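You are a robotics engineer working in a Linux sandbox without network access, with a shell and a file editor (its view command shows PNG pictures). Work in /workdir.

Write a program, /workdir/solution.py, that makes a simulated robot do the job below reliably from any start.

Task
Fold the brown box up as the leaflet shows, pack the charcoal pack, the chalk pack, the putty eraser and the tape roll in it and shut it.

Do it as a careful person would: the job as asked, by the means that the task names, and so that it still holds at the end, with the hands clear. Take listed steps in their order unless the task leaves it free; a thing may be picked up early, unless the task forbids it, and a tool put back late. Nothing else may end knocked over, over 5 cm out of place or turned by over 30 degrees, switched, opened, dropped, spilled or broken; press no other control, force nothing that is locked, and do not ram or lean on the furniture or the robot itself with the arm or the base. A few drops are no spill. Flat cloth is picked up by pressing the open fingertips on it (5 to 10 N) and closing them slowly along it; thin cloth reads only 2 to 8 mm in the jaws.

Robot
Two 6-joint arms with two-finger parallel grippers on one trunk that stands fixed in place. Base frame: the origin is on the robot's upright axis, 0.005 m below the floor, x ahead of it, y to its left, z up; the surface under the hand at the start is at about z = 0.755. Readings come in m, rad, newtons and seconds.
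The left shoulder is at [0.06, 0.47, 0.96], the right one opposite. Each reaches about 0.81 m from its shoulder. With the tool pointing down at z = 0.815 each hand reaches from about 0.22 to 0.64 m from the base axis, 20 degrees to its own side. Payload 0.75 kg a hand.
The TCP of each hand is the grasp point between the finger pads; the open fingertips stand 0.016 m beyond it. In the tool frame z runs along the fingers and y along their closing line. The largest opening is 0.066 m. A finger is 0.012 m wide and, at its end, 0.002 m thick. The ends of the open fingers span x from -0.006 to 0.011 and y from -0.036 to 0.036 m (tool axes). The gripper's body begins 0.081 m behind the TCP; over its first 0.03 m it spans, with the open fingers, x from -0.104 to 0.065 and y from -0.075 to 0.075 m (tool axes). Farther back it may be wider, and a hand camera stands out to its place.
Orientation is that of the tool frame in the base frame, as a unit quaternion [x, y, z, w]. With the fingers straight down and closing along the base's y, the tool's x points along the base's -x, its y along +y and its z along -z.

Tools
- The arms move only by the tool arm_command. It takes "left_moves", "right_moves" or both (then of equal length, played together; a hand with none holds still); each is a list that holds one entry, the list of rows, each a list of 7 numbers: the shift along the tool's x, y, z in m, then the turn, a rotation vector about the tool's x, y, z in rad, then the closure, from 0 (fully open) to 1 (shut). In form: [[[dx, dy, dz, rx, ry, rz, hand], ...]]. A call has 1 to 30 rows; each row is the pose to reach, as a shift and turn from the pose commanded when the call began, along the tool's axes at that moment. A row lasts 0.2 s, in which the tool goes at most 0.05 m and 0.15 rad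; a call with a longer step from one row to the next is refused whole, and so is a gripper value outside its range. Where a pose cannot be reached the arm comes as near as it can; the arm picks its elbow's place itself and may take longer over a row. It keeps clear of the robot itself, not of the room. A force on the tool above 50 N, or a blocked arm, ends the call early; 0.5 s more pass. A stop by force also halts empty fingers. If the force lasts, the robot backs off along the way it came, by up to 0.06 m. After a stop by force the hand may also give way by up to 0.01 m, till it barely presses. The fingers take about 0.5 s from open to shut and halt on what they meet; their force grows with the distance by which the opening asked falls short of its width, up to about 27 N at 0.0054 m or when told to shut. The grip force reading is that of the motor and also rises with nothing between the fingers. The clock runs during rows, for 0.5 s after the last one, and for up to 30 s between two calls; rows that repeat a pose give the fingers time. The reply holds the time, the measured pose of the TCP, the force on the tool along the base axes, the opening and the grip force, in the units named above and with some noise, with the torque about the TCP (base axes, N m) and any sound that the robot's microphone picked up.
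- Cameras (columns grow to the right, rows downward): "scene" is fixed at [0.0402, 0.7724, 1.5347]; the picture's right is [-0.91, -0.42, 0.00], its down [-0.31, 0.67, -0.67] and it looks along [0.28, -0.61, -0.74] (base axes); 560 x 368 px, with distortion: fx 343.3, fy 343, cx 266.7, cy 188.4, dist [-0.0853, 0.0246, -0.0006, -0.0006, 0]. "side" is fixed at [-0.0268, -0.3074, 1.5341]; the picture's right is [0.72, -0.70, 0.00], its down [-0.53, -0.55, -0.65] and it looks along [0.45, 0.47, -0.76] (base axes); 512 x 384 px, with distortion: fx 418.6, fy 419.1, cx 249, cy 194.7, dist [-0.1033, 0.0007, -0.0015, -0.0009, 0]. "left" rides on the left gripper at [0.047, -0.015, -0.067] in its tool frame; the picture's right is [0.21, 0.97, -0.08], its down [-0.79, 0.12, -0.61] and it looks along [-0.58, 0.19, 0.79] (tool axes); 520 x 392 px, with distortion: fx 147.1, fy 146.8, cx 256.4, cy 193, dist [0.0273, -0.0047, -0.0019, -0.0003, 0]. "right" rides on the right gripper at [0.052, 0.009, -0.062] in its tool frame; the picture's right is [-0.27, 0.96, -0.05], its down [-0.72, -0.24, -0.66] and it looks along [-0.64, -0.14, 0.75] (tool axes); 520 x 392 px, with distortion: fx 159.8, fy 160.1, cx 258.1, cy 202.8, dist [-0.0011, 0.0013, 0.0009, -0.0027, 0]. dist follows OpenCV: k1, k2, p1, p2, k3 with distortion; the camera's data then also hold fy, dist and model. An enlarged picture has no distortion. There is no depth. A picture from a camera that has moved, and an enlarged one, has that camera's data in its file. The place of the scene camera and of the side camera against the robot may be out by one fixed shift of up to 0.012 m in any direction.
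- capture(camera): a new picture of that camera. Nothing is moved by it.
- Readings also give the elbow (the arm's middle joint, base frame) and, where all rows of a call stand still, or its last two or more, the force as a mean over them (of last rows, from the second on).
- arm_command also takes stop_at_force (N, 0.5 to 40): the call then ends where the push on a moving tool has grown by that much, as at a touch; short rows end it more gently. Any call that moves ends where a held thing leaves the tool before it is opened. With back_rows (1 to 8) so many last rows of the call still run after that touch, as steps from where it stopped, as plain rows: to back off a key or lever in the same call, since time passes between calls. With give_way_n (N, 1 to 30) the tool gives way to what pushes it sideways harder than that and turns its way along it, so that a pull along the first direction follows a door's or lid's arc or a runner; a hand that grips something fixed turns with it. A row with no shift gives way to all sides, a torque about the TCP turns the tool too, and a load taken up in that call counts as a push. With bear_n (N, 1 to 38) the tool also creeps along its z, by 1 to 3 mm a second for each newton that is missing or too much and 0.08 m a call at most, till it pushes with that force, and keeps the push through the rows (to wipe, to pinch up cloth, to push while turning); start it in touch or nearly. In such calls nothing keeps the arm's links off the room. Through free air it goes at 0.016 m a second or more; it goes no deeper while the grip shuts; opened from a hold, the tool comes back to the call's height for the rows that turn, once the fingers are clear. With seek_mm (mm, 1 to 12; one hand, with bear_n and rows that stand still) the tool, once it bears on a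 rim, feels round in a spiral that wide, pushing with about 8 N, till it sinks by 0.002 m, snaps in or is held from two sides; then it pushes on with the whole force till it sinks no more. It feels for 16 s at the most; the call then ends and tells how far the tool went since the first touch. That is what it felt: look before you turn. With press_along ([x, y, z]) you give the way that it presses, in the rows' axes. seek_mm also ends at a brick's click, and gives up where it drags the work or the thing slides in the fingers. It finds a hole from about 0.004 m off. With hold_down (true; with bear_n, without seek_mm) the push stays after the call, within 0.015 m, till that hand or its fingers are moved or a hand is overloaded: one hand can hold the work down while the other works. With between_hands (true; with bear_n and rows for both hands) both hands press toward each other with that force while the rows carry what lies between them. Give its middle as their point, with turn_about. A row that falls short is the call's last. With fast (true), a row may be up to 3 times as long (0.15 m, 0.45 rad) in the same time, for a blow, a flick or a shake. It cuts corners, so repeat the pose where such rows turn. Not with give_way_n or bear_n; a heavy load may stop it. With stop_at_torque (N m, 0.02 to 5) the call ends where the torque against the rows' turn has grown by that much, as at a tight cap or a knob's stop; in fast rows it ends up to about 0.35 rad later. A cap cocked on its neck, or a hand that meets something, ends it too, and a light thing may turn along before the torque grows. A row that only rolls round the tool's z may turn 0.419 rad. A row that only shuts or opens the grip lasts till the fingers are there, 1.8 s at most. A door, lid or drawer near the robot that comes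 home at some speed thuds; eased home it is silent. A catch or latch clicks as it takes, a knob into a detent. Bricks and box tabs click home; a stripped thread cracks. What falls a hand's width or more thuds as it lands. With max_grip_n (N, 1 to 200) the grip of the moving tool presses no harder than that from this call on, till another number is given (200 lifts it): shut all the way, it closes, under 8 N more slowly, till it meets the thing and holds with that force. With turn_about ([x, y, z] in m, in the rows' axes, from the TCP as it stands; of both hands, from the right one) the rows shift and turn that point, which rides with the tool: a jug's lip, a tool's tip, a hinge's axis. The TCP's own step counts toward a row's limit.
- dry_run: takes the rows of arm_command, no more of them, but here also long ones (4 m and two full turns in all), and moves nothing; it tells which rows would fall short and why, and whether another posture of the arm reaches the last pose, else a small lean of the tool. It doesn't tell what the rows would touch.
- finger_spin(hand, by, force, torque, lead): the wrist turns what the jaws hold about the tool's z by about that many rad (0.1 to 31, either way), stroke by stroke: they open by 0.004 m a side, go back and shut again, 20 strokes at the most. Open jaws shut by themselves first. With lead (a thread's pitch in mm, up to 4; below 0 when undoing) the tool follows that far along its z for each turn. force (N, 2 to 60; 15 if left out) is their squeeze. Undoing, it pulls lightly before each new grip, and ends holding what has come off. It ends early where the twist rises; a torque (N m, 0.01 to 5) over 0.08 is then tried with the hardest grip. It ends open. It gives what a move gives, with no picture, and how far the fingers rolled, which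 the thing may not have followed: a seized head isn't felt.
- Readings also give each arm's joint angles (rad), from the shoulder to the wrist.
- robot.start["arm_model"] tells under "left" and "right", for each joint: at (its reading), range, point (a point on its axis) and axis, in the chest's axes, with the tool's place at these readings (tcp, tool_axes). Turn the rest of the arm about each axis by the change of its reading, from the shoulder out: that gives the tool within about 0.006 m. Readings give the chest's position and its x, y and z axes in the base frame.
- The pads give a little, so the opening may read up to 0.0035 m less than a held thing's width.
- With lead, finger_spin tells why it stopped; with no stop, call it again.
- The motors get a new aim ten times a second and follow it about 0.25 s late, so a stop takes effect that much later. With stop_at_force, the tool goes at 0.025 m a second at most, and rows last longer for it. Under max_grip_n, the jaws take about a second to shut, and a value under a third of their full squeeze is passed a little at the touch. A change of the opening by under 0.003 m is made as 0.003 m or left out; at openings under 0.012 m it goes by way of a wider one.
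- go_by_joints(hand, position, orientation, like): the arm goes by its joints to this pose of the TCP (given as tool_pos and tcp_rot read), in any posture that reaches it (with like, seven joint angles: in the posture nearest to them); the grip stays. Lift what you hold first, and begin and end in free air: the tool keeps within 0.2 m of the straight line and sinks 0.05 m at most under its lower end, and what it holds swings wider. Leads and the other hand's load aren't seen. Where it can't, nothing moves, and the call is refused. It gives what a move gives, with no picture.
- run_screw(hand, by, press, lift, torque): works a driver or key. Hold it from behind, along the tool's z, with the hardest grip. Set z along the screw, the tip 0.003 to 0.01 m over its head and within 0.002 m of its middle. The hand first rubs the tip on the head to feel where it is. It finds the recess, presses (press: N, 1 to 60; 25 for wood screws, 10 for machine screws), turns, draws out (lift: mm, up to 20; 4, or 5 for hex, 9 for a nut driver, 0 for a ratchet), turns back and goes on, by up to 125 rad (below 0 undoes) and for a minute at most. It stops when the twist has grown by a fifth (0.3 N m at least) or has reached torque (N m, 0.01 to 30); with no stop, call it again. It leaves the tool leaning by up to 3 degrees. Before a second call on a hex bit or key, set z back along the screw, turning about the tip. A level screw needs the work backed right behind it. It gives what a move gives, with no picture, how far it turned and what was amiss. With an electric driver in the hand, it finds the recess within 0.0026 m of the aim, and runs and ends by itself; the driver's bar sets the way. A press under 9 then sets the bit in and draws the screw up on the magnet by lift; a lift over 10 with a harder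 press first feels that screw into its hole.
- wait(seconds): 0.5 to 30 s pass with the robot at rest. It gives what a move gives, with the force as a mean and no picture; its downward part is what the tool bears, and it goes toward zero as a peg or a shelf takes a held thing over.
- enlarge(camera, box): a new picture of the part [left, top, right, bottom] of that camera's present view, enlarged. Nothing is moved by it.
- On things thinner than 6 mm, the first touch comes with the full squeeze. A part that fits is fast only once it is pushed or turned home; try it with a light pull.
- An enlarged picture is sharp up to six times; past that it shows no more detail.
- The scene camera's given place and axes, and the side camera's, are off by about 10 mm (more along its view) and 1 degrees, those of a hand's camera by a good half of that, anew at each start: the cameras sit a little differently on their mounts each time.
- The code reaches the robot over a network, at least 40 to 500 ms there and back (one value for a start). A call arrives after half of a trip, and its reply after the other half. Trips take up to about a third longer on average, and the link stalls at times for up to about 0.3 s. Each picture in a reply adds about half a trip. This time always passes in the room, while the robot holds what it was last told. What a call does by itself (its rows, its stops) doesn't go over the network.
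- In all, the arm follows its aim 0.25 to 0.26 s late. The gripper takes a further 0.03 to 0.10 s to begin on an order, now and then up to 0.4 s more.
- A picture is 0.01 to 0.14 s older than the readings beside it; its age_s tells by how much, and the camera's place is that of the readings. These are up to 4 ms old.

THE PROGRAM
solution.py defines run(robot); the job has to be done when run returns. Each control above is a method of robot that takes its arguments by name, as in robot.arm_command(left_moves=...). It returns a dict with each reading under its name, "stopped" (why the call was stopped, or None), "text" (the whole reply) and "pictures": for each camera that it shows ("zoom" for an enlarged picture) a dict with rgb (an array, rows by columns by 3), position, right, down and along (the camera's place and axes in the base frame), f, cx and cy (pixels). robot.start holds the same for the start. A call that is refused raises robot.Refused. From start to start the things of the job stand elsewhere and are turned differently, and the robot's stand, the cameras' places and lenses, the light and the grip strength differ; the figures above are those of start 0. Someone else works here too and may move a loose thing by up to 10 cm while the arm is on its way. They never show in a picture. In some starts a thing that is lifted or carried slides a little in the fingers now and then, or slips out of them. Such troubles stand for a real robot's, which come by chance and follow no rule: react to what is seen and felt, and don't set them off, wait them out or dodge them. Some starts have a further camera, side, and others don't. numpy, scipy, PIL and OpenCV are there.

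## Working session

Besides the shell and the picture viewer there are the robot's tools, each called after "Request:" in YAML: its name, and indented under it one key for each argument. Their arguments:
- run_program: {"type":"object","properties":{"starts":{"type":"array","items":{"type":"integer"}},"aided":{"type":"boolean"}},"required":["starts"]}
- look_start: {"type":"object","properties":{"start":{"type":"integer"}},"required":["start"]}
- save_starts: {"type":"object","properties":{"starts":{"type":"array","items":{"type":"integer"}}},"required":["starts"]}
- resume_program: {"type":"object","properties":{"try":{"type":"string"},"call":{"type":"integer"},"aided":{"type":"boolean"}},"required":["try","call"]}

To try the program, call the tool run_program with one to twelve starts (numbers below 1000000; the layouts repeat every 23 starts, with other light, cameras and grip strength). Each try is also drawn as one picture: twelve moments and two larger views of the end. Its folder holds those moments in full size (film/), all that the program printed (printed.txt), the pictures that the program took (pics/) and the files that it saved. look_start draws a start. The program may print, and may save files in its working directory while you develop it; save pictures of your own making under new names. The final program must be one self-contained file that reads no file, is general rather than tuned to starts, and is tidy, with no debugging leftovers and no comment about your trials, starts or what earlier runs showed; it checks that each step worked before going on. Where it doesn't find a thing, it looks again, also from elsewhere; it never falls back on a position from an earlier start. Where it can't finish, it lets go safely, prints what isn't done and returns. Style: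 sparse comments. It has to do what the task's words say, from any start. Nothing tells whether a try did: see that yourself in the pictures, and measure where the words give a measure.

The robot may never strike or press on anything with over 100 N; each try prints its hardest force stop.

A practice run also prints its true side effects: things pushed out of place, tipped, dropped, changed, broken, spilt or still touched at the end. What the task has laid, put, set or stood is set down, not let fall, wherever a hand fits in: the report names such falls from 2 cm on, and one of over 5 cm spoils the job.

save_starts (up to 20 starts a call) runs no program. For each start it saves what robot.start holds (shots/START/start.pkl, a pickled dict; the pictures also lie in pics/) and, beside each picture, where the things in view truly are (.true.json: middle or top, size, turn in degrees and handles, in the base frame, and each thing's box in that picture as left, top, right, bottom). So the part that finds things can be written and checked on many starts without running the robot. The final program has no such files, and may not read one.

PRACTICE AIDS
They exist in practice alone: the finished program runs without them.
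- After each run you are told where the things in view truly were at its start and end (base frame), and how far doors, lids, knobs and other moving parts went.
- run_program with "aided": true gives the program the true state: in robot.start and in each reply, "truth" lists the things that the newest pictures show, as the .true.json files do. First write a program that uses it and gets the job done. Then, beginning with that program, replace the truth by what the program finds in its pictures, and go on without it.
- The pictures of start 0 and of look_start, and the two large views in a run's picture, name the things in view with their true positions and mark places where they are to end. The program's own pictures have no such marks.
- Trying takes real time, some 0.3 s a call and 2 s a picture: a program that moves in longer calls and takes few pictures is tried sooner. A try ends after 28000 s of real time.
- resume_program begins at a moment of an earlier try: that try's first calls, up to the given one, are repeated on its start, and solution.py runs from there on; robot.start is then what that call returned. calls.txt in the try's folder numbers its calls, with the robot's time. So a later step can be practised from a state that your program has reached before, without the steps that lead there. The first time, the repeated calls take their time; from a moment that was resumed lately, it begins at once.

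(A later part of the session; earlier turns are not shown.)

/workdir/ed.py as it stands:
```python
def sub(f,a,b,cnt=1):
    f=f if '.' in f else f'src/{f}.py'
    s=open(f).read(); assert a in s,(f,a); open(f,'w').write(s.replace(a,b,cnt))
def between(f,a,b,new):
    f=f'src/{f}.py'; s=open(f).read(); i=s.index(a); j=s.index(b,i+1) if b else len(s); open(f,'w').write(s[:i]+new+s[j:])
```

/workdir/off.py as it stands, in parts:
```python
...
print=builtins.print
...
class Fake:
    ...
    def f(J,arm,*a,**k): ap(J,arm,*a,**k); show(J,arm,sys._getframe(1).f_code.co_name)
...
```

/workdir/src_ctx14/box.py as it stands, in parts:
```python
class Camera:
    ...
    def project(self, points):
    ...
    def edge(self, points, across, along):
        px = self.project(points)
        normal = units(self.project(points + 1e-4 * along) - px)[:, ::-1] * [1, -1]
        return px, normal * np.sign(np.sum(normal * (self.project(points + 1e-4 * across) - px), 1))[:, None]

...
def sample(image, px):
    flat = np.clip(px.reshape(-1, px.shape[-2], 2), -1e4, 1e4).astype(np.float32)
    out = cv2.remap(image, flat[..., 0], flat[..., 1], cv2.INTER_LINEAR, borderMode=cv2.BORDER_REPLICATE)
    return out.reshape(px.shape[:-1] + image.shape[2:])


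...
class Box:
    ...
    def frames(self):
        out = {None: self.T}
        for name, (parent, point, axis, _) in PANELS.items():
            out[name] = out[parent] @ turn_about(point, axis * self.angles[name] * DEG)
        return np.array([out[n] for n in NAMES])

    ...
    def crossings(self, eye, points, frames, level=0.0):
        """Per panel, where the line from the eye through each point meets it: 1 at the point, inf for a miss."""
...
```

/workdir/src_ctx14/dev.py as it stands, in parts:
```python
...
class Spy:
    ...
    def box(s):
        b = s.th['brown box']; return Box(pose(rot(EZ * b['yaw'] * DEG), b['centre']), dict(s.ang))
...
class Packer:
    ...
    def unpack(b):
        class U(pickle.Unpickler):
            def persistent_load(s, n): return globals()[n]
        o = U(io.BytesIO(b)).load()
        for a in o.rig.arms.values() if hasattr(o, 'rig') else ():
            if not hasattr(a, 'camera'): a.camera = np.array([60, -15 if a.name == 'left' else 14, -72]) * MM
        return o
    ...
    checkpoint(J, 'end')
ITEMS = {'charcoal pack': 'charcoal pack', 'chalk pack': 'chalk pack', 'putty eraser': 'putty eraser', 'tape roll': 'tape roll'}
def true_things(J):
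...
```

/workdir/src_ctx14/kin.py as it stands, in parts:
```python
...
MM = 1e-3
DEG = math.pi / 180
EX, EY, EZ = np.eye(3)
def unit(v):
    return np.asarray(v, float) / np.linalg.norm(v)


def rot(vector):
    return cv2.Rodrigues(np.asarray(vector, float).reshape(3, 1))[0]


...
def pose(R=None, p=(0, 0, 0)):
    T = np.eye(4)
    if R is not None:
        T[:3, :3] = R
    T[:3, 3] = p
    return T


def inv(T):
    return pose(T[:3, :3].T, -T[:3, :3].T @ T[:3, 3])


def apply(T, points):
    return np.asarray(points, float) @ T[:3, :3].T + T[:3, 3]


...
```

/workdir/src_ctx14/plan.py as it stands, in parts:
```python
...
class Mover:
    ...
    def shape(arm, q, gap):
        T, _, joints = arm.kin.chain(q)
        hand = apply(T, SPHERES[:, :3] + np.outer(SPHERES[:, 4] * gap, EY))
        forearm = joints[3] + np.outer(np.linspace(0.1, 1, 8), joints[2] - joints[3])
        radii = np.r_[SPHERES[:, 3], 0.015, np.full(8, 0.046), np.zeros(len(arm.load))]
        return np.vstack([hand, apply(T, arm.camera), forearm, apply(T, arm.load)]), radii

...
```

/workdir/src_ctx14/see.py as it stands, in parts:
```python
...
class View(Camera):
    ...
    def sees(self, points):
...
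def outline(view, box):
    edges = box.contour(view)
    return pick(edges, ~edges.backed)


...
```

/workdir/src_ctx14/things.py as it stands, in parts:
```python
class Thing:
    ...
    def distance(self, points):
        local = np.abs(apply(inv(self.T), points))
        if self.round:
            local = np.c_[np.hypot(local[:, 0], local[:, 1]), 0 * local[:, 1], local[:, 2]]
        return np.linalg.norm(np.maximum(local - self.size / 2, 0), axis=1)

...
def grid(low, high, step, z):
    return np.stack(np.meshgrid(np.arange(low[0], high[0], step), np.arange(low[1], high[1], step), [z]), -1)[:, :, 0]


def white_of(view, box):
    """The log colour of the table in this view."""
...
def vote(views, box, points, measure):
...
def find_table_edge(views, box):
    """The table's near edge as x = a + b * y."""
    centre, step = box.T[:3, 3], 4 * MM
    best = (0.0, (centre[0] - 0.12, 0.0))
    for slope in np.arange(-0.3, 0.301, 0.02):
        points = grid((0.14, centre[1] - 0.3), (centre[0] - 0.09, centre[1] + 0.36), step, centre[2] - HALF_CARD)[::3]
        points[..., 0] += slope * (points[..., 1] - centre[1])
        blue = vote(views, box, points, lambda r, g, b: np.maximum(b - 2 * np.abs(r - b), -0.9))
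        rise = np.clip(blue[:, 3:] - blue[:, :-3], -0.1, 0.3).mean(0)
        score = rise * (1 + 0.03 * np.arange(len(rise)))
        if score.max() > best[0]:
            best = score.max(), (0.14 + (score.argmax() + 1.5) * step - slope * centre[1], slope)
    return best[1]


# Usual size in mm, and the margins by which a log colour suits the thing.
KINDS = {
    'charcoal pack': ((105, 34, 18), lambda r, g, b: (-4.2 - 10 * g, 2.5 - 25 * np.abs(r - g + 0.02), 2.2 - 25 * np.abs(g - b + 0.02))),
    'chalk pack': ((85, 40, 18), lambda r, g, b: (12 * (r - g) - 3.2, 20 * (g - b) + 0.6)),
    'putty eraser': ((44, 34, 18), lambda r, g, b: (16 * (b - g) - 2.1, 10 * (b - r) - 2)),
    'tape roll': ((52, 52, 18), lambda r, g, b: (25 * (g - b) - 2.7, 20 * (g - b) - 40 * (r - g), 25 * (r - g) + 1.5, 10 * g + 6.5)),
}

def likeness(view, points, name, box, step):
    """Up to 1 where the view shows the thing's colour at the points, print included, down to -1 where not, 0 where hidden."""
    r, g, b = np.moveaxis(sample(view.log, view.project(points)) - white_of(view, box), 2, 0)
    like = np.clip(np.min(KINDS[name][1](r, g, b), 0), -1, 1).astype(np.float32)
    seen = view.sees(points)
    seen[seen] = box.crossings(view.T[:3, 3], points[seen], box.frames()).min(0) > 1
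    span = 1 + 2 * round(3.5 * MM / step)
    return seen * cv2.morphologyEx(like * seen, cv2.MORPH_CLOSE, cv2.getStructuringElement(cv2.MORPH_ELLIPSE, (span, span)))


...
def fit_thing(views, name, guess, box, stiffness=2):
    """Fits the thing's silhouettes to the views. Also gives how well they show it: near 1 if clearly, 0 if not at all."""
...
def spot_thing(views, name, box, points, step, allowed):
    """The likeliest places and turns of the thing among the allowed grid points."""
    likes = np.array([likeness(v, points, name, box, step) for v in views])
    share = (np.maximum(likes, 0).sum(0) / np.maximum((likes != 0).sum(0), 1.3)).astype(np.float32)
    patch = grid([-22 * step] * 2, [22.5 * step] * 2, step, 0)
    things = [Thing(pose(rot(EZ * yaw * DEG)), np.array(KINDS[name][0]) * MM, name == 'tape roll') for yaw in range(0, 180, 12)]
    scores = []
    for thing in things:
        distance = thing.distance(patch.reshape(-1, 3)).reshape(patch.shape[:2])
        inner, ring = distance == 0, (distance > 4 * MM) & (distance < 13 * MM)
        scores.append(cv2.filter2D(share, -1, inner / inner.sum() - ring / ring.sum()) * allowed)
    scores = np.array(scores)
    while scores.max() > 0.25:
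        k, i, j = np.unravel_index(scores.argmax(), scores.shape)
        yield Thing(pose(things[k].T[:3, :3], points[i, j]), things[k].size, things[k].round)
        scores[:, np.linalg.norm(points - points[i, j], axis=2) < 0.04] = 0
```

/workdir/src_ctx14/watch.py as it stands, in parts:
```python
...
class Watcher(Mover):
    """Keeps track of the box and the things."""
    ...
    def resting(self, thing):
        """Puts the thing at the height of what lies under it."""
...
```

```bash
cd /workdir && grep -n "class View" -A48 src/see.py && cat t28.py | head -20 && grep THINGS runs/107_*/log.txt | cut -c1-220
```

```text
14:class View(Camera):
15-    def __init__(self, picture, mount, arm=None, blockers=()):
16-        super().__init__(picture)
17-        self.given, self.mount, self.arm, self.blockers = self.T, mount, arm, blockers
18-        self.q = arm.q.copy() if arm else None
19-        self.slack = np.zeros(6)
20-        self.place()
21-
22-    def place(self):
23-        self.T = (self.arm.correction(self.q) if self.arm else pose()) @ self.given @ small(self.mount) @ small(self.slack)
24-        return self.T
25-
26-    def sees(self, points):
27-        eye = self.T[:3, 3]
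28-        ways, free = units(points - eye), self.inside(self.project(points))
29-        for *centre, radius in self.blockers:
30-            offset = centre - eye
31-            if offset @ self.T[:3, 2] > radius:
32-                free &= ways @ offset < math.sqrt(offset @ offset - radius ** 2)
33-        return free
34-
35-    def responses(self, edges, reach):
36-        """Strength of a card edge at each pixel step along the normals, and whether the colours there suit one."""
37-        spots = edges.px[:, None] + np.arange(-reach - 5, reach + 6)[None, :, None] * edges.normal[:, None]
38-        log = sample(self.log, spots)
39-        red, blue, warmth = log[..., 0], np.exp(log[..., 2]), log[..., 0] - log[..., 2]
40-        rise = (blue[:, 6:-4] - blue[:, 4:-6]) / np.maximum(blue[:, 7:-3], blue[:, 3:-7])
41-        cools = np.maximum(warmth[:, :-10], warmth[:, 3:-7]) - warmth[:, 7:-3] > 0.1
42-        lit = red > np.where(warmth > 0.45, math.log(25), math.log(85))
43-        shaded = (np.abs(warmth[:, :-10] - warmth[:, 10:]) < 0.13) & (np.minimum(red[:, :-10], red[:, 10:]) > math.log(30))
44-        both_card = lit[:, :-10].astype(int) + lit[:, 10:] + shaded > 1
45-        backed = edges.backed[:, None]
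46-        strength = np.where(backed, np.abs(red[:, 6:-4] - red[:, 4:-6]), rise)
47-        return strength, self.inside(spots[:, 5:-5], 4) & (strength > 0.06) & np.where(backed, both_card, lit[:, :-10] & cools)
48-
49-    def match(self, edges, reach):
50-        if len(edges.px) == 0:
51-            return edges
52-        g, ok = self.responses(edges, reach)
53-        ok[:, [0, -1]] = False
54-        ok[:, 1:-1] &= (g[:, 1:-1] >= g[:, :-2]) & (g[:, 1:-1] > g[:, 2:])
55-        score = ok * np.minimum(g, 0.15) * np.exp(-0.5 * (np.arange(-reach, reach + 1) / reach) ** 2)
56-        i = np.flatnonzero(ok.any(1))
57-        j = score[i].argmax(1)
58-        a, b, c = g[i, j - 1], g[i, j], g[i, j + 1]
59-        shift = j - reach + 0.5 * (a - c) / np.minimum(a - 2 * b + c, -1e-6)
60-        return pick(edges, i)._replace(px=edges.px[i] + shift[:, None] * edges.normal[i])
61-
62-
# t28.py TAG 'glob' ... : re-track saved looks, compare with the truth
import os; os.environ['OMP_NUM_THREADS']=os.environ['OPENBLAS_NUM_THREADS']='1'
exec(open('off.py').read())
from multiprocessing import Pool
cv2.setNumThreads(1)
def one(f):
    d=Packer.unpack(open(f,'rb').read())
    if not d['creases'] or d['true'] is None or any(np.ndim(a) for a,_ in d['creases'].values()): return
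    for v in d['views']:
        v.log=Camera(dict(rgb=v.rgb,position=[0,0,0],right=[1,0,0],down=[0,1,0],along=[0,0,1],f=1,cx=0,cy=0)).log; v.slack[:]=0; v.place()
    b=track(d['views'],d['guess'],d['creases']); t=d['true']
    return f,{k:(t.angles[k],b.angles[k]) for k in d['creases']},np.linalg.norm((b.T-t.T)[:2,3])*1000,agreement(d['views'],b)
fs=sorted(f for g in sys.argv[2:] for f in glob.glob(f'runs/{g}/look*.pkl'))
with Pool(2) as p: R=[r for r in p.map(one,fs,4) if r]
pickle.dump(R,open(f'/tmp/reg_{sys.argv[1]}.pkl','wb'))
E={}
for f,a,d,ag in R:
    for k,(t,e) in a.items(): E.setdefault(abbr(k).strip('+-'),[]).append(abs(e-t))
print(len(R),' '.join(f'{k}:{np.mean(v):.1f}/{sum(x>5 for x in v)}' for k,v in E.items()),'pos %.2f max %.1f'%(np.mean([r[2] for r in R]),max(r[2] for r in R)))
for f,a,d,ag in R:
runs/107_start211/log.txt:#43 THINGS char [554,-158] d1 z-1 -1° | chal [495,-144] d1 z-1 -0° | putt [389,-140] d1 z0 -0° | tape [320,-171] d2 z-1 0°
runs/107_start211/log.txt:#568 THINGS char [554,-158] d1 z-1 -1° | chal [495,-145] d0 z-1 -0° | putt [389,-140] d2 z0 -0° | tape [319,-172] d3 z-1 0°
runs/107_start211/log.txt:#596 THINGS char [554,-158] d1 z-1 -1° | chal [495,-145] d0 z-1 -0° | putt [389,-140] d2 z0 -0° | tape MISSING
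runs/107_start211/log.txt:#605 THINGS char [554,-158] d0 z-1 -1° | chal [496,-145] d1 z-1 -0° | putt [389,-140] d2 z0 -1° | tape MISSING
runs/107_start211/log.txt:#625 THINGS char [554,-158] d1 z-1 -1° | chal [495,-145] d0 z-1 -0° | putt [389,-140] d2 z0 -0° | tape MISSING
runs/107_start211/log.txt:#634 THINGS char [554,-158] d1 z-1 -1° | chal [495,-145] d0 z-1 -0° | putt [389,-140] d2 z0 -0° | tape MISSING
runs/107_start211/log.txt:#654 THINGS char [554,-158] d1 z-1 -1° | chal [495,-145] d0 z-1 -0° | putt [389,-140] d2 z0 -0° | tape MISSING
runs/107_start211/log.txt:#663 THINGS char [553,-158] d1 z-1 -1° | chal [495,-145] d0 z-1 -0° | putt [389,-140] d2 z0 -1° | tape MISSING
runs/107_start211/log.txt:#683 THINGS char [554,-158] d1 z-1 -1° | chal [495,-145] d0 z-1 -0° | putt [389,-140] d2 z0 -0° | tape MISSING
runs/107_start211/log.txt:#692 THINGS char [553,-158] d1 z-1 -1° | chal [495,-145] d0 z-1 -0° | putt [389,-140] d2 z0 -0° | tape MISSING
runs/107_start211/log.txt:#712 THINGS char [554,-158] d1 z-1 -1° | chal [495,-145] d0 z-1 -0° | putt [389,-140] d2 z0 -0° | tape MISSING
runs/107_start211/log.txt:#721 THINGS char [553,-158] d1 z-1 -1° | chal [495,-145] d0 z-1 -0° | putt [389,-140] d2 z0 -1° | tape MISSING
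runs/107_start211/log.txt:#741 THINGS char [553,-159] d1 z-1 -1° | chal [495,-145] d0 z-1 -0° | putt [389,-140] d2 z0 -0° | tape MISSING
runs/107_start211/log.txt:#750 THINGS char [553,-158] d1 z-1 -1° | chal [495,-145] d0 z-1 -0° | putt [389,-140] d2 z0 -1° | tape MISSING
runs/107_start222/log.txt:#44 THINGS char [551,-127] d3 z-1 1° | chal [480,-125] d4 z-1 -0° | putt [421,-109] d2 z0 1° | tape [354,-97] d3 z-2 0°
runs/107_start222/log.txt:#674 THINGS char [550,-128] d2 z-1 1° | chal [479,-125] d3 z-1 1° | putt [421,-109] d2 z0 1° | tape MISSING
runs/107_start222/log.txt:#683 THINGS char [550,-128] d2 z-1 1° | chal [478,-125] d2 z-1 -0° | putt [421,-109] d2 z0 -0° | tape MISSING
runs/107_start222/log.txt:#703 THINGS char [550,-128] d2 z-1 1° | chal [479,-125] d3 z-1 1° | putt [421,-109] d2 z0 1° | tape MISSING
runs/107_start222/log.txt:#712 THINGS char [550,-128] d2 z-1 1° | chal [478,-125] d2 z-1 -0° | putt [421,-109] d2 z0 1° | tape MISSING
runs/107_start222/log.txt:#732 THINGS char [550,-128] d2 z-1 1° | chal [479,-125] d3 z-1 1° | putt [421,-109] d1 z0 1° | tape MISSING
runs/107_start222/log.txt:#741 THINGS char [550,-128] d2 z-1 1° | chal [479,-126] d3 z-1 -0° | putt [422,-109] d3 z0 1° | tape MISSING
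runs/107_start222/log.txt:#761 THINGS char [550,-128] d2 z-1 1° | chal [479,-125] d3 z-1 -0° | putt [421,-109] d2 z0 1° | tape MISSING
runs/107_start222/log.txt:#770 THINGS char [550,-128] d2 z-1 1° | chal [479,-125] d3 z-1 -0° | putt [421,-109] d2 z0 1° | tape MISSING
runs/107_start222/log.txt:#790 THINGS char [550,-128] d2 z-1 1° | chal [479,-125] d3 z-1 1° | putt [421,-109] d1 z0 1° | tape MISSING
runs/107_start222/log.txt:#799 THINGS char [550,-128] d2 z-1 1° | chal [478,-125] d2 z-1 -0° | putt [421,-109] d2 z0 1° | tape MISSING
runs/107_start222/log.txt:#819 THINGS char [550,-128] d2 z-1 1° | chal [479,-125] d3 z-1 1° | putt [421,-109] d1 z0 1° | tape MISSING
runs/107_start222/log.txt:#828 THINGS char [550,-128] d2 z-1 1° | chal [478,-125] d2 z-1 -0° | putt [421,-109] d2 z0 1° | tape MISSING
```

```bash
cd /workdir && cat > thl.py <<'E'
import os; os.environ['OMP_NUM_THREADS']=os.environ['OPENBLAS_NUM_THREADS']='1'
exec(open('off.py').read())
from multiprocessing import Pool
cv2.setNumThreads(1)
def thload(f):
    d=Packer.unpack(open(f,'rb').read())
    for v in d['views']:
        v.log=Camera(dict(rgb=v.rgb,position=[0,0,0],right=[1,0,0],down=[0,1,0],along=[0,0,1],f=1,cx=0,cy=0)).log
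    d['true']={k:Thing(d['frame']@pose(rot(EZ*t['yaw']*DEG),t['centre']),t['size'],k=='tape roll') for k,t in d['th'].items() if k in KINDS}
    return d
def thfiles():
    fs=sorted(glob.glob('runs/*/things*.pkl'))
    return [f for f in fs if not (f.startswith('runs/107') and int(f[-8:-4])>(640 if '211' in f else 715))]
E
cat > t30.py <<'E'
exec(open('thl.py').read())
def one(f):
    try: d=thload(f)
    except Exception as e: return []
    if 'tape roll' not in d['true']: return []
    t=d['true']['tape roll']; box=d['box']; out=[]
    inbox=np.abs(apply(inv(box.T),t.T[:3,3])[:2]).max()<0.09
    for i,v in enumerate(d['views']):
        eye=v.T[:3,3]
        if unit(eye-t.T[:3,3])[2]<0.45: continue
        w=white_of(v,box); res=[]
        for k in (0.72,0.15,1.45):
            P=apply(t.T,t.outline()*[k,k,1]); s=v.sees(P)
            if s.any(): s[s]=box.crossings(eye,P[s],box.frames()).min(0)>1
            if s.mean()<0.6: break
            res.append(np.median(sample(v.log,v.project(P)[None])[0][s],0)-w)
        else: out.append((f,i,v.arm.name if v.arm else 'fixed',inbox,np.array(res),w,t.size))
    return out
with Pool(2) as p: R=sum(p.map(one,thfiles(),4),[])
pickle.dump(R,open('/tmp/tape.pkl','wb'))
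from collections import defaultdict
G=defaultdict(list)
for r in R: G[r[0].split('/')[1].split('start')[1],r[3]].append(r)
def desc(A):
    return ' '.join(f'{n}{np.percentile(x,10):.2f}..{np.percentile(x,90):.2f}'.replace('0.','.') for n,x in (('rg',A[:,0]-A[:,1]),('gb',A[:,1]-A[:,2]),('g',A[:,1])))
for (s,b),rs in sorted(G.items(),key=lambda k:(k[0][1],int(k[0][0]))):
    A=np.array([r[4] for r in rs])
    if b or s in('211','222'): print(s,'BOX' if b else 'brd',len(rs),desc(A[:,0]),'| hole',np.percentile(A[:,1,1]-A[:,0,1],(50,90)).round(2),'| around',np.percentile(A[:,2,1]-A[:,0,1],(50,90)).round(2), (rs[0][6]*1000).round())
for b in (0,1): print(b,desc(np.array([r[4][0] for r in R if r[3]==b])))
print('card',desc(np.array([r[4][2] for r in R if r[3]])))
E
time python3 t30.py
```

```text
211 brd 5 rg.06...07 gb.2...23 g.01...11 | hole [-1.18 -1.1 ] | around [-0.72 -0.64] [53. 53. 19.]
222 brd 17 rg.09...10 gb.18...21 g-.25...03 | hole [-1.36 -1.15] | around [-0.69 -0.63] [50. 50. 20.]
2 BOX 12 rg.04...07 gb.21...22 g.0...07 | hole [-1.19 -0.8 ] | around [-0.8 -0.4] [49. 49. 18.]
3 BOX 5 rg.06...12 gb.21...31 g-.53..-.13 | hole [-1.12 -0.96] | around [-0.79 -0.66] [48. 48. 18.]
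4 BOX 11 rg.04...07 gb.21...24 g.08...14 | hole [-1.48 -1.13] | around [-0.86 -0.47] [53. 53. 19.]
5 BOX 20 rg.04...08 gb.26...34 g-.43...06 | hole [-1.27 -1.05] | around [-0.61 -0.49] [50. 50. 20.]
6 BOX 10 rg.05...06 gb.29...34 g-.02...14 | hole [-1.48 -0.91] | around [-0.82 -0.6 ] [50. 50. 18.]
7 BOX 5 rg.06...09 gb.26...29 g.01...23 | hole [-1.21 -0.94] | around [-0.68 -0.62] [48. 48. 18.]
8 BOX 12 rg.07...09 gb.21...27 g-.38..-.10 | hole [-1.28 -0.95] | around [-0.71 -0.51] [49. 49. 18.]
9 BOX 40 rg.04...07 gb.24...36 g-.38...06 | hole [-1.19 -0.74] | around [-0.77 -0.42] [51. 51. 18.]
10 BOX 11 rg-.07...08 gb.11...25 g-.57...15 | hole [-1.22 -0.67] | around [-0.62 -0.38] [52. 52. 18.]
11 BOX 4 rg.05...07 gb.23...26 g-.07..-.03 | hole [-1.1  -0.84] | around [-1.03 -0.7 ] [52. 52. 18.]
12 BOX 11 rg.06...10 gb.24...31 g-.53...03 | hole [-1.33 -0.86] | around [-0.54 -0.41] [51. 51. 18.]
13 BOX 4 rg.03...06 gb.23...26 g-.29..-.02 | hole [-1.15 -0.99] | around [-0.75 -0.41] [51. 51. 18.]
17 BOX 24 rg.04...07 gb.32...36 g-.41...12 | hole [-1.2  -0.91] | around [-0.88 -0.49] [54. 54. 20.]
46 BOX 66 rg.04...06 gb.22...30 g-.36...07 | hole [-1.22 -0.79] | around [-0.56 -0.5 ] [50. 50. 18.]
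47 BOX 18 rg.0...09 gb.22...39 g-.43...11 | hole [-1.27 -1.03] | around [-0.52 -0.41] [53. 53. 19.]
48 BOX 3 rg.01...09 gb.2...24 g-.11...17 | hole [-1.07 -0.85] | around [-0.88 -0.82] [49. 49. 18.]
49 BOX 20 rg.03...06 gb.22...27 g-.18..-.07 | hole [-1.24 -0.79] | around [-0.6  -0.52] [48. 48. 18.]
50 BOX 15 rg.02...05 gb.25...30 g-.08...06 | hole [-1.46 -0.84] | around [-0.64 -0.47] [53. 53. 19.]
51 BOX 4 rg.07...09 gb.24...32 g-.37...02 | hole [-1.25 -0.95] | around [-0.72 -0.6 ] [50. 50. 20.]
52 BOX 12 rg.03...09 gb.19...28 g-.5..-.09 | hole [-1.29 -0.72] | around [-0.85 -0.62] [50. 50. 18.]
61 BOX 10 rg.07...08 gb.24...34 g-.24..-.11 | hole [-1.3  -0.94] | around [-0.75 -0.67] [50. 50. 20.]
62 BOX 16 rg.06...09 gb.29...35 g-.11...15 | hole [-1.45 -0.69] | around [-0.66 -0.46] [53. 53. 20.]
64 BOX 28 rg.06...09 gb.23...28 g-.47...12 | hole [-1.47 -1.35] | around [-0.86 -0.76] [49. 49. 20.]
65 BOX 25 rg.0...08 gb.19...25 g-.0...09 | hole [-1.26 -0.76] | around [-0.87 -0.59] [56. 56. 19.]
119 BOX 18 rg.06...10 gb.22...26 g-.76..-.07 | hole [-1.32 -0.98] | around [-0.66 -0.45] [53. 53. 19.]
133 BOX 12 rg.04...09 gb.23...26 g-.36...08 | hole [-1.42 -1.3 ] | around [-0.81 -0.49] [49. 49. 20.]
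146 BOX 18 rg.03...09 gb.29...34 g-.66...09 | hole [-1.   -0.74] | around [-0.68 -0.63] [49. 49. 18.]
149 BOX 10 rg.05...08 gb.25...36 g-.55...00 | hole [-1.34 -0.77] | around [-0.89 -0.4 ] [52. 52. 18.]
150 BOX 5 rg.02...06 gb.24...34 g-.54..-.04 | hole [-1.13 -1.07] | around [-0.6  -0.43] [51. 51. 18.]
151 BOX 3 rg.04...05 gb.29...36 g-.1...11 | hole [-0.91 -0.89] | around [-0.7  -0.62] [51. 51. 18.]
153 BOX 10 rg.05...07 gb.25...28 g-.13..-.11 | hole [-1.21 -1.02] | around [-0.85 -0.69] [50. 50. 20.]
157 BOX 21 rg.06...08 gb.25...26 g-.14..-.05 | hole [-1.23 -0.74] | around [-0.72 -0.58] [56. 56. 19.]
201 BOX 5 rg.04...05 gb.29...30 g-.03...03 | hole [-1.35 -1.06] | around [-0.88 -0.66] [54. 54. 20.]
204 BOX 32 rg-.02...09 gb.11...29 g-.54...39 | hole [-1.13 -0.97] | around [-0.6  -0.52] [52. 52. 18.]
205 BOX 6 rg.05...09 gb.24...27 g-.12..-.00 | hole [-1.33 -1.26] | around [-0.61 -0.45] [49. 49. 19.]
207 BOX 32 rg.04...06 gb.2...28 g-.51..-.09 | hole [-1.31 -0.96] | around [-0.46 -0.16] [50. 50. 18.]
209 BOX 16 rg.05...08 gb.22...26 g-.3...18 | hole [-1.28 -0.86] | around [-0.79 -0.68] [49. 49. 18.]
210 BOX 31 rg-.01...12 gb.19...27 g-.63...02 | hole [-1.09 -0.96] | around [-0.51 -0.36] [48. 48. 18.]
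211 BOX 24 rg.1...10 gb.2...26 g-.28...01 | hole [-1.26 -0.82] | around [-0.68 -0.49] [53. 53. 19.]
0 rg.02...08 gb.2...30 g-.12...18
1 rg.04...09 gb.21...33 g-.5...11
card rg.1...17 gb.14...24 g-1.13..-.51
real	0m10.302s
user	0m13.029s
sys	0m2.093s
```

```bash
cd /workdir && cp -r src src_ctx15 && cat > t31.py <<'E'
# t31.py TAG kinds : detection regression
exec(open('thl.py').read())
kinds=[k for k in KINDS if any(k.startswith(a) for a in sys.argv[2].split(','))]
def one(f):
    try: d=thload(f)
    except Exception as e: return []
    J=Watcher.__new__(Watcher); J.box,J.board,J.edge=d['box'],d['board'],d['edge']; views=d['views']; out=[]
    step = 3 * MM
    points = grid((0.18, -0.42), (0.78, max(J.box.T[1, 3], 0.1) + 0.2), step, J.table + 24 * MM)
    flat = points.reshape(-1, 3)
    near = np.linalg.norm(flat - J.box.T[:3, 3], axis=1) < 0.24
    near |= J.board.distance(flat) < 0.13 if J.board else True
    allowed = (near & (flat[:, 0] > J.edge[0] + J.edge[1] * flat[:, 1])).reshape(points.shape[:2])
    for name in kinds:
        if name not in d['true']: continue
        c=[]
        for guess in islice(spot_thing(views, name, J.box, points, step, allowed), 3):
            thing, clear = fit_thing(views, name, J.resting(guess), J.box)
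            c.append((round(np.linalg.norm((thing.T-d['true'][name].T)[:2,3])*1000,1),round(float(clear),2),round((thing.size-d['true'][name].size)[0]*1000,1)))
        out.append((f,name,c))
    return out
with Pool(2) as p: R=sum(p.map(one,thfiles(),4),[])
pickle.dump(R,open(f'/tmp/det_{sys.argv[1]}.pkl','wb'))
for k in kinds:
    rs=[r for r in R if r[1]==k]
    T=[next((x for x in r[2] if x[0]<12),None) for r in rs]
    F=[max([x[1] for x in r[2] if x[0]>=12],default=0) for r in rs]
    A=np.array([t for t in T if t])
    print(k,len(rs),'true clear pct(0,2,10,50)',np.percentile(A[:,1],(0,2,10,50)),'err mean/95/max',A[:,0].mean().round(2),np.percentile(A[:,0],(95,100)),'size',A[:,2].mean().round(1),A[:,2].std().round(1),'false(90,99,100)',np.percentile(F,(90,99,100)))
    for r,t,fa in zip(rs,T,F):
        if not t or t[1]<0.7 or fa>0.55: print('  ',r[0][5:-4],[tuple(map(float,x)) for x in r[2]])
E
time python3 t31.py old tape,cha,put
```

```text
charcoal pack 338 true clear pct(0,2,10,50) [0.57  0.637 0.81  0.9  ] err mean/95/max 2.62 [ 6.3 11.8] size 0.7 3.3 false(90,99,100) [0.616 0.906 0.94 ]
   064_start2/things0818 [(0.4, 0.96, 0.5), (2.6, 0.98, 4.5), (479.0, 0.69, 6.5)]
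   064_start2/things0845 [(0.3, 0.97, 0.5), (3.9, 0.98, 6.5), (478.8, 0.71, 6.0)]
   064_start6/things0876 [(2.8, 0.73, -0.5), (441.2, 0.87, 4.0), (5.6, 0.85, 5.0)]
   064_start6/things0904 [(2.8, 0.76, -1.0), (5.6, 0.85, 5.0), (438.9, 0.87, 4.0)]
   064_start6/things0929 [(3.2, 0.73, -1.0), (4.0, 0.79, 2.0), (439.5, 0.87, 5.0)]
   064_start6/things0955 [(3.2, 0.71, -0.0), (6.0, 0.78, 5.0), (435.2, 0.86, 4.0)]
   071_start10/things0676 [(6.3, 0.84, 0.0), (6.7, 0.88, -2.0), (449.7, 0.85, -5.0)]
   071_start10/things0704 [(3.3, 0.87, -6.0), (1.5, 0.93, -1.0), (181.1, 0.84, -5.0)]
   071_start10/things0732 [(2.6, 0.87, -5.0), (180.4, 0.85, -5.0), (0.9, 0.9, -1.0)]
   073_start11/things0044 [(3.1, 0.86, 0.5), (3.1, 0.86, 1.5), (189.0, 0.57, 7.5)]
   074_start17/things0569 [(2.4, 0.62, 0.0), (3.1, 0.69, -3.0), (3.2, 0.62, -1.0)]
   074_start17/things0595 [(2.7, 0.59, 0.5), (2.9, 0.65, -3.0), (392.8, 0.75, 3.0)]
   074_start17/things0621 [(2.7, 0.58, 0.0), (3.3, 0.63, -3.0), (392.8, 0.76, 2.5)]
   074_start17/things0647 [(2.1, 0.59, -1.0), (3.3, 0.68, -3.0), (3.7, 0.6, -0.5)]
   074_start17/things0680 [(2.1, 0.62, 1.0), (2.6, 0.7, -3.0), (4.5, 0.61, -1.5)]
   074_start17/things0713 [(2.1, 0.64, 1.0), (3.0, 0.72, -3.0), (4.4, 0.65, -1.5)]
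   074_start17/things0746 [(2.2, 0.63, 0.0), (2.9, 0.74, -2.0), (4.0, 0.62, -1.5)]
   074_start17/things0779 [(2.6, 0.64, 0.5), (3.3, 0.75, -2.5), (4.4, 0.64, -1.5)]
   074_start17/things0812 [(2.7, 0.64, 1.0), (3.3, 0.75, -3.0), (3.7, 0.64, -1.0)]
   081_start46/things0044 [(1.4, 0.82, 4.0), (463.3, 0.76, -1.5), (2.0, 0.83, 1.5)]
   081_start62/things0605 [(0.4, 0.88, 1.0), (1.6, 0.86, -0.5), (477.5, 0.93, 1.5)]
   081_start62/things0630 [(0.4, 0.87, 0.0), (2.7, 0.85, -1.5), (477.0, 0.9, 3.0)]
   081_start62/things0661 [(0.4, 0.86, 0.0), (3.7, 0.83, -4.0), (477.0, 0.9, 3.0)]
   081_start62/things0687 [(0.4, 0.93, -5.0), (223.2, 0.94, 2.0), (0.4, 0.93, -4.5)]
   081_start62/things0712 [(0.3, 0.94, -5.0), (222.7, 0.93, 1.0), (0.6, 0.94, -5.0)]
   081_start62/things0739 [(0.3, 0.95, -5.0), (220.7, 0.88, 3.5), (0.7, 0.95, -4.5)]
   084_start52/things0701 [(1.3, 0.91, -1.0), (221.4, -0.12, 19.0), (486.3, 0.87, 5.0)]
   084_start52/things0774 [(0.2, 0.9, -0.0), (216.5, -0.14, 24.5), (421.2, 0.78, 10.5)]
   090_start146/things0046 [(2.3, 0.57, 0.5), (182.5, 0.45, 9.5), (383.5, 0.18, 4.5)]
   090_start146/things0586 [(11.3, 0.78, -14.0), (104.3, 0.66, -16.0), (422.8, 0.56, 0.5)]
   090_start146/things0614 [(12.9, 0.73, -16.5), (7.7, 0.92, -7.5), (421.9, 0.56, 0.5)]
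   090_start146/things0641 [(11.8, 0.8, -13.5), (99.3, 0.66, 0.0), (422.2, 0.57, -1.0)]
   090_start146/things0667 [(12.9, 0.76, -16.5), (5.8, 0.9, -2.5), (423.5, 0.58, 2.0)]
   090_start146/things0693 [(11.0, 0.72, -5.0), (265.5, 0.58, 1.5), (294.5, 0.57, -18.0)]
   090_start146/things0718 [(10.6, 0.72, -4.5), (267.0, 0.59, 0.5), (294.4, 0.59, -18.0)]
   090_start146/things0750 [(10.7, 0.72, -4.0), (268.5, 0.56, 2.0), (296.8, 0.64, -16.0)]
   090_start146/things0775 [(0.6, 0.95, -2.5), (1.4, 0.96, -4.0), (317.5, 0.67, -16.0)]
   090_start153/things0651 [(0.8, 0.96, -3.0), (1.1, 0.99, -0.5), (168.7, 0.67, 6.0)]
   095_start204/things0887 [(3.7, 0.92, 2.0), (532.4, 0.38, 8.5), (521.1, 0.69, 5.0)]
   095_start204/things0931 [(1.8, 0.88, -1.0), (235.8, 0.37, 10.0), (220.4, 0.68, 6.5)]
   095_start204/things1019 [(1.6, 0.88, -1.0), (233.3, 0.5, 9.5), (217.4, 0.88, 7.5)]
   095_start204/things1064 [(1.5, 0.88, -0.5), (233.5, 0.52, 9.0), (214.8, 0.91, 6.5)]
   095_start207/things0803 [(6.3, 0.71, 7.5), (398.2, 0.24, 14.0), (50.2, 0.61, -8.0)]
   095_start207/things0830 [(6.2, 0.74, 7.0), (394.5, 0.21, 14.0), (49.7, 0.63, -8.5)]
   095_start207/things0855 [(6.2, 0.74, 7.0), (49.7, 0.61, -8.0), (395.4, 0.25, 14.0)]
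   095_start207/things0917 [(5.5, 0.76, 5.5), (395.6, 0.2, 15.0), (50.1, 0.61, -8.0)]
   107_start222/things0683 [(2.1, 0.91, 1.0), (1.7, 0.9, 2.0), (248.3, 0.66, -3.5)]
   107_start222/things0712 [(2.1, 0.88, 0.5), (1.7, 0.87, 2.0), (247.9, 0.67, -2.0)]
chalk pack 338 true clear pct(0,2,10,50) [0.74  0.845 0.9   0.97 ] err mean/95/max 1.52 [3.015 4.7  ] size 1.1 1.4 false(90,99,100) [0.   0.78 0.82]
   095_start201/things0044 [(1.1, 0.98, 0.5), (171.1, 0.71, 4.0), (1.6, 0.97, 0.5)]
   095_start201/things0762 [(1.0, 0.96, 0.0), (151.9, 0.82, 8.0), (2.7, 0.61, -4.0)]
   095_start201/things0788 [(1.1, 0.96, 0.5), (150.2, 0.81, 9.0), (2.3, 0.61, -3.0)]
   095_start201/things0817 [(0.5, 0.98, 2.5), (382.0, 0.76, 8.0), (358.8, 0.78, 10.0)]
   095_start201/things0847 [(0.9, 0.99, 3.0), (359.6, 0.79, 9.5), (0.7, 0.98, 4.0)]
   095_start201/things0877 [(0.9, 0.99, 3.0), (359.9, 0.78, 10.0), (1.0, 0.98, 4.0)]
   101_start201/things0044 [(1.5, 0.99, 0.5), (169.0, 0.71, 4.0), (1.6, 0.98, 1.5)]
putty eraser 338 true clear pct(0,2,10,50) [0.77  0.877 0.9   0.95 ] err mean/95/max 1.64 [3.3 5.1] size -0.7 1.8 false(90,99,100) [0. 0. 0.]
tape roll 338 true clear pct(0,2,10,50) [0.54  0.627 0.77  0.86 ] err mean/95/max 1.52 [2.9 4.6] size 1.1 1.0 false(90,99,100) [0.    0.576 0.61 ]
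   064_start6/things0904 [(1.5, 0.86, 1.0), (333.9, -0.25, 35.5), (334.7, 0.57, 4.0)]
   064_start6/things0929 [(2.3, 0.86, 1.0), (328.7, -0.18, 33.0), (336.5, 0.57, 4.0)]
   064_start6/things0955 [(2.7, 0.66, 4.5), (414.8, -0.23, 34.5), (174.0, 0.6, 4.0)]
   064_start6/things0991 [(2.6, 0.69, 4.0), (417.8, -0.27, 36.0), (464.7, -1.33, 64.0)]
   071_start10/things0676 [(1.8, 0.63, -3.5)]
   071_start10/things0704 [(1.1, 0.68, -3.5)]
   071_start10/things0732 [(2.3, 0.64, -4.0)]
   081_start65/things0750 [(0.7, 0.76, 0.0), (380.8, 0.61, 2.0)]
   084_start47/things0808 [(1.6, 0.69, 2.0)]
   084_start52/things0774 [(1.3, 0.66, -0.5)]
   095_start201/things0847 [(0.3, 0.9, 1.0), (335.8, 0.58, 1.0)]
   095_start201/things0877 [(2.2, 0.85, 2.5), (181.1, 0.58, 1.0)]
   101_start210/things0638 [(0.8, 0.63, 0.0)]
   101_start210/things0664 [(0.8, 0.62, 0.0)]
   107_start211/things0596 [(1.7, 0.56, -1.5)]
   107_start211/things0605 [(1.2, 0.57, -1.0)]
   107_start211/things0625 [(1.8, 0.55, -1.5)]
   107_start211/things0634 [(1.2, 0.54, -1.0)]
   107_start222/things0044 [(2.5, 0.61, 1.5)]
   107_start222/things0674 [(1.9, 0.57, 0.0)]
   107_start222/things0683 []
   107_start222/things0703 []
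   107_start222/things0712 []
real	6m57.861s
user	12m49.493s
sys	0m54.411s
```

```bash
cd /workdir && cat > /tmp/e.py <<'E'
from ed import *
sub('things','''# Usual size in mm, and the margins by which a log colour suits the thing.
KINDS''','''def cream(r, g, b):
    """The tape differs from card by a yellower hue, or by being lighter than what lies round it."""
    lighter = g - ndimage.grey_opening(g, 1 + 2 * round(len(g) * 0.06))
    apart = np.maximum(np.minimum(20 * (g - b) - 40 * (r - g), 10 * g + 6.5), np.minimum(10 * lighter - 2.2, 4.2 - 25 * (r - g)))
    return 25 * (g - b) - 2.7, 25 * (r - g) + 1.5, apart


# Usual size in mm, and the margins by which a log colour suits the thing.
KINDS''')
sub('things',"lambda r, g, b: (25 * (g - b) - 2.7, 20 * (g - b) - 40 * (r - g), 25 * (r - g) + 1.5, 10 * g + 6.5)),","cream),")
E
PYTHONPATH=. python3 /tmp/e.py && cat > t32.py <<'E'
# t32.py kind file... : rectified views and likeness
exec(open('thl.py').read())
name=[k for k in KINDS if k.startswith(sys.argv[1])][0]; rows=[]
for f in sys.argv[2:]:
    d=thload(f'runs/{f}.pkl'); t=d['true'][name]; m=t.T[:3,3]
    P=grid(m-0.09,m+0.09,MM,m[2]+t.size[2]/2)[:180,:180]; a=[];b=[]
    for v in (d['views']+[None]*6)[:6]:
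        if v is None: a.append(np.zeros((180,180,3),np.uint8)); b.append(a[-1]); continue
        a.append(np.exp(sample(v.log,v.project(P))).clip(0,255).astype(np.uint8))
        b.append(np.repeat((127+127*likeness(v,P,name,d['box'],MM)).astype(np.uint8)[...,None],3,2))
    rows+=[np.hstack(a)[25:155],np.hstack(b)[25:155]]
Image.fromarray(np.vstack(rows)).save('v/m.png')
E
python3 t32.py tape 107_start211/things0596 107_start222/things0674 071_start10/things0676 101_start210/things0664
```

```text
(no output)
```

View /workdir/v/m.png

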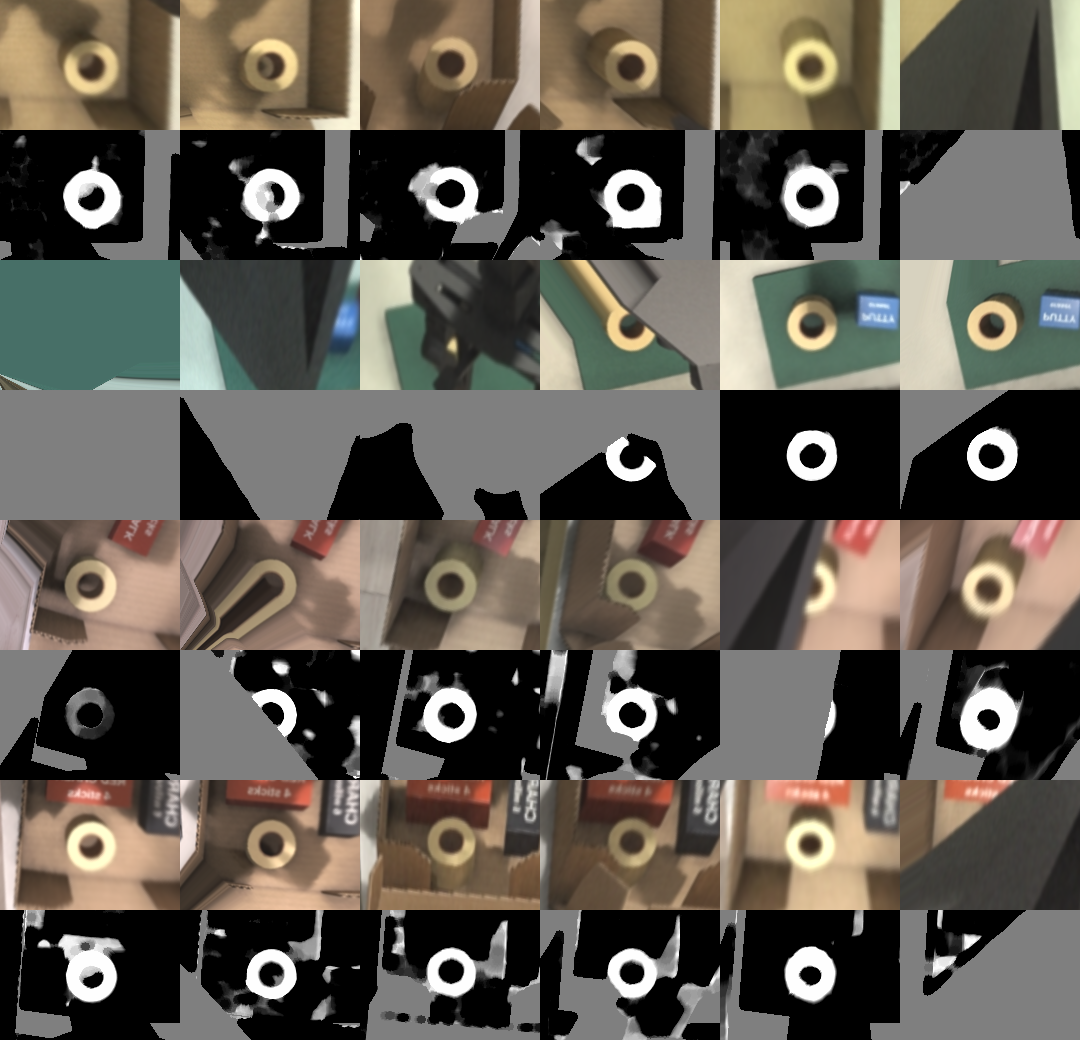

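```bash
cd /workdir && cp src_ctx15/things.py src/things.py && cat > /tmp/e.py <<'E'
from ed import *
s=open('src/things.py').read()
a=s.index('# Usual size in mm'); b=s.index('def likeness')
s=s[:a]+'''def black(r, g, b, lighter):
    return -4.2 - 10 * g, 2.5 - 25 * np.abs(r - g + 0.02), 2.2 - 25 * np.abs(g - b + 0.02)


def red(r, g, b, lighter):
    return 12 * (r - g) - 3.2, 20 * (g - b) + 0.6


def blue(r, g, b, lighter):
    return 16 * (b - g) - 2.1, 10 * (b - r) - 2


def cream(r, g, b, lighter):
    yellower = np.minimum(20 * (g - b) - 40 * (r - g), 10 * g + 6.5)
    unlike_card = np.maximum(yellower, np.minimum(10 * lighter - 2.8, 4.2 - 25 * (r - g)))
    return 25 * (g - b) - 2.5, 25 * (r - g) + 2.2, unlike_card


# Usual size in mm, and the margins by which a log colour suits the thing.
KINDS = {'charcoal pack': ((105, 34, 18), black), 'chalk pack': ((85, 40, 18), red),
         'putty eraser': ((44, 34, 18), blue), 'tape roll': ((52, 52, 18), cream)}


'''+s[b:]
open('src/things.py','w').write(s)
sub('things','''    like = np.clip(np.min(KINDS[name][1](r, g, b), 0), -1, 1).astype(np.float32)
''','''    lighter = g - ndimage.grey_opening(g, round(21 * MM / step))
    like = np.clip(np.min(KINDS[name][1](r, g, b, lighter), 0), -1, 1).astype(np.float32)
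''')
sub('things','''        inner, ring = distance == 0, (distance > 4 * MM) & (distance < 13 * MM)
''','''        hole = thing.round & (np.linalg.norm(patch, axis=2) < 11 * MM)
        inner, ring = (distance == 0) & ~hole, (distance > 4 * MM) & (distance < 13 * MM) | hole
''')
sub('things','''        blue = vote(views, box, points, lambda r, g, b: np.maximum(b - 2 * np.abs(r - b), -0.9))
        rise = np.clip(blue[:, 3:] - blue[:, :-3], -0.1, 0.3).mean(0)''','''        white = vote(views, box, points, lambda r, g, b: np.maximum(b - 2 * np.abs(r - b), -0.9))
        rise = np.clip(white[:, 3:] - white[:, :-3], -0.1, 0.3).mean(0)''')
E
PYTHONPATH=. python3 /tmp/e.py && grep -nE "\b(red|blue|black|cream)\b" src/*.py | grep -v "^src/things\|^src/e\|^src/dev" | cut -c1-140; time python3 t31.py new tape; python3 t32.py char 074_start17/things0595 090_start146/things0586 090_start146/things0718 095_start207/things0830
```

```text
src/see.py:39:        red, blue, warmth = log[..., 0], np.exp(log[..., 2]), log[..., 0] - log[..., 2]
src/see.py:40:        rise = (blue[:, 6:-4] - blue[:, 4:-6]) / np.maximum(blue[:, 7:-3], blue[:, 3:-7])
src/see.py:42:        lit = red > np.where(warmth > 0.45, math.log(25), math.log(85))
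src/see.py:43:        shaded = (np.abs(warmth[:, :-10] - warmth[:, 10:]) < 0.13) & (np.minimum(red[:, :-10], red[:, 10:]) > math.log(30))
src/see.py:46:        strength = np.where(backed, np.abs(red[:, 6:-4] - red[:, 4:-6]), rise)
tape roll 338 true clear pct(0,2,10,50) [0.65 0.72 0.79 0.88] err mean/95/max 1.49 [2.9 4.4] size 2.1 0.8 false(90,99,100) [0. 0. 0.]
   064_start6/things0955 [(2.7, 0.65, 6.0), (413.7, -0.2, 33.5)]
   064_start6/things0991 [(2.3, 0.69, 4.0), (417.8, -0.27, 36.0), (465.4, -1.34, 64.0)]
real	1m19.298s
user	2m26.757s
sys	0m9.006s
```

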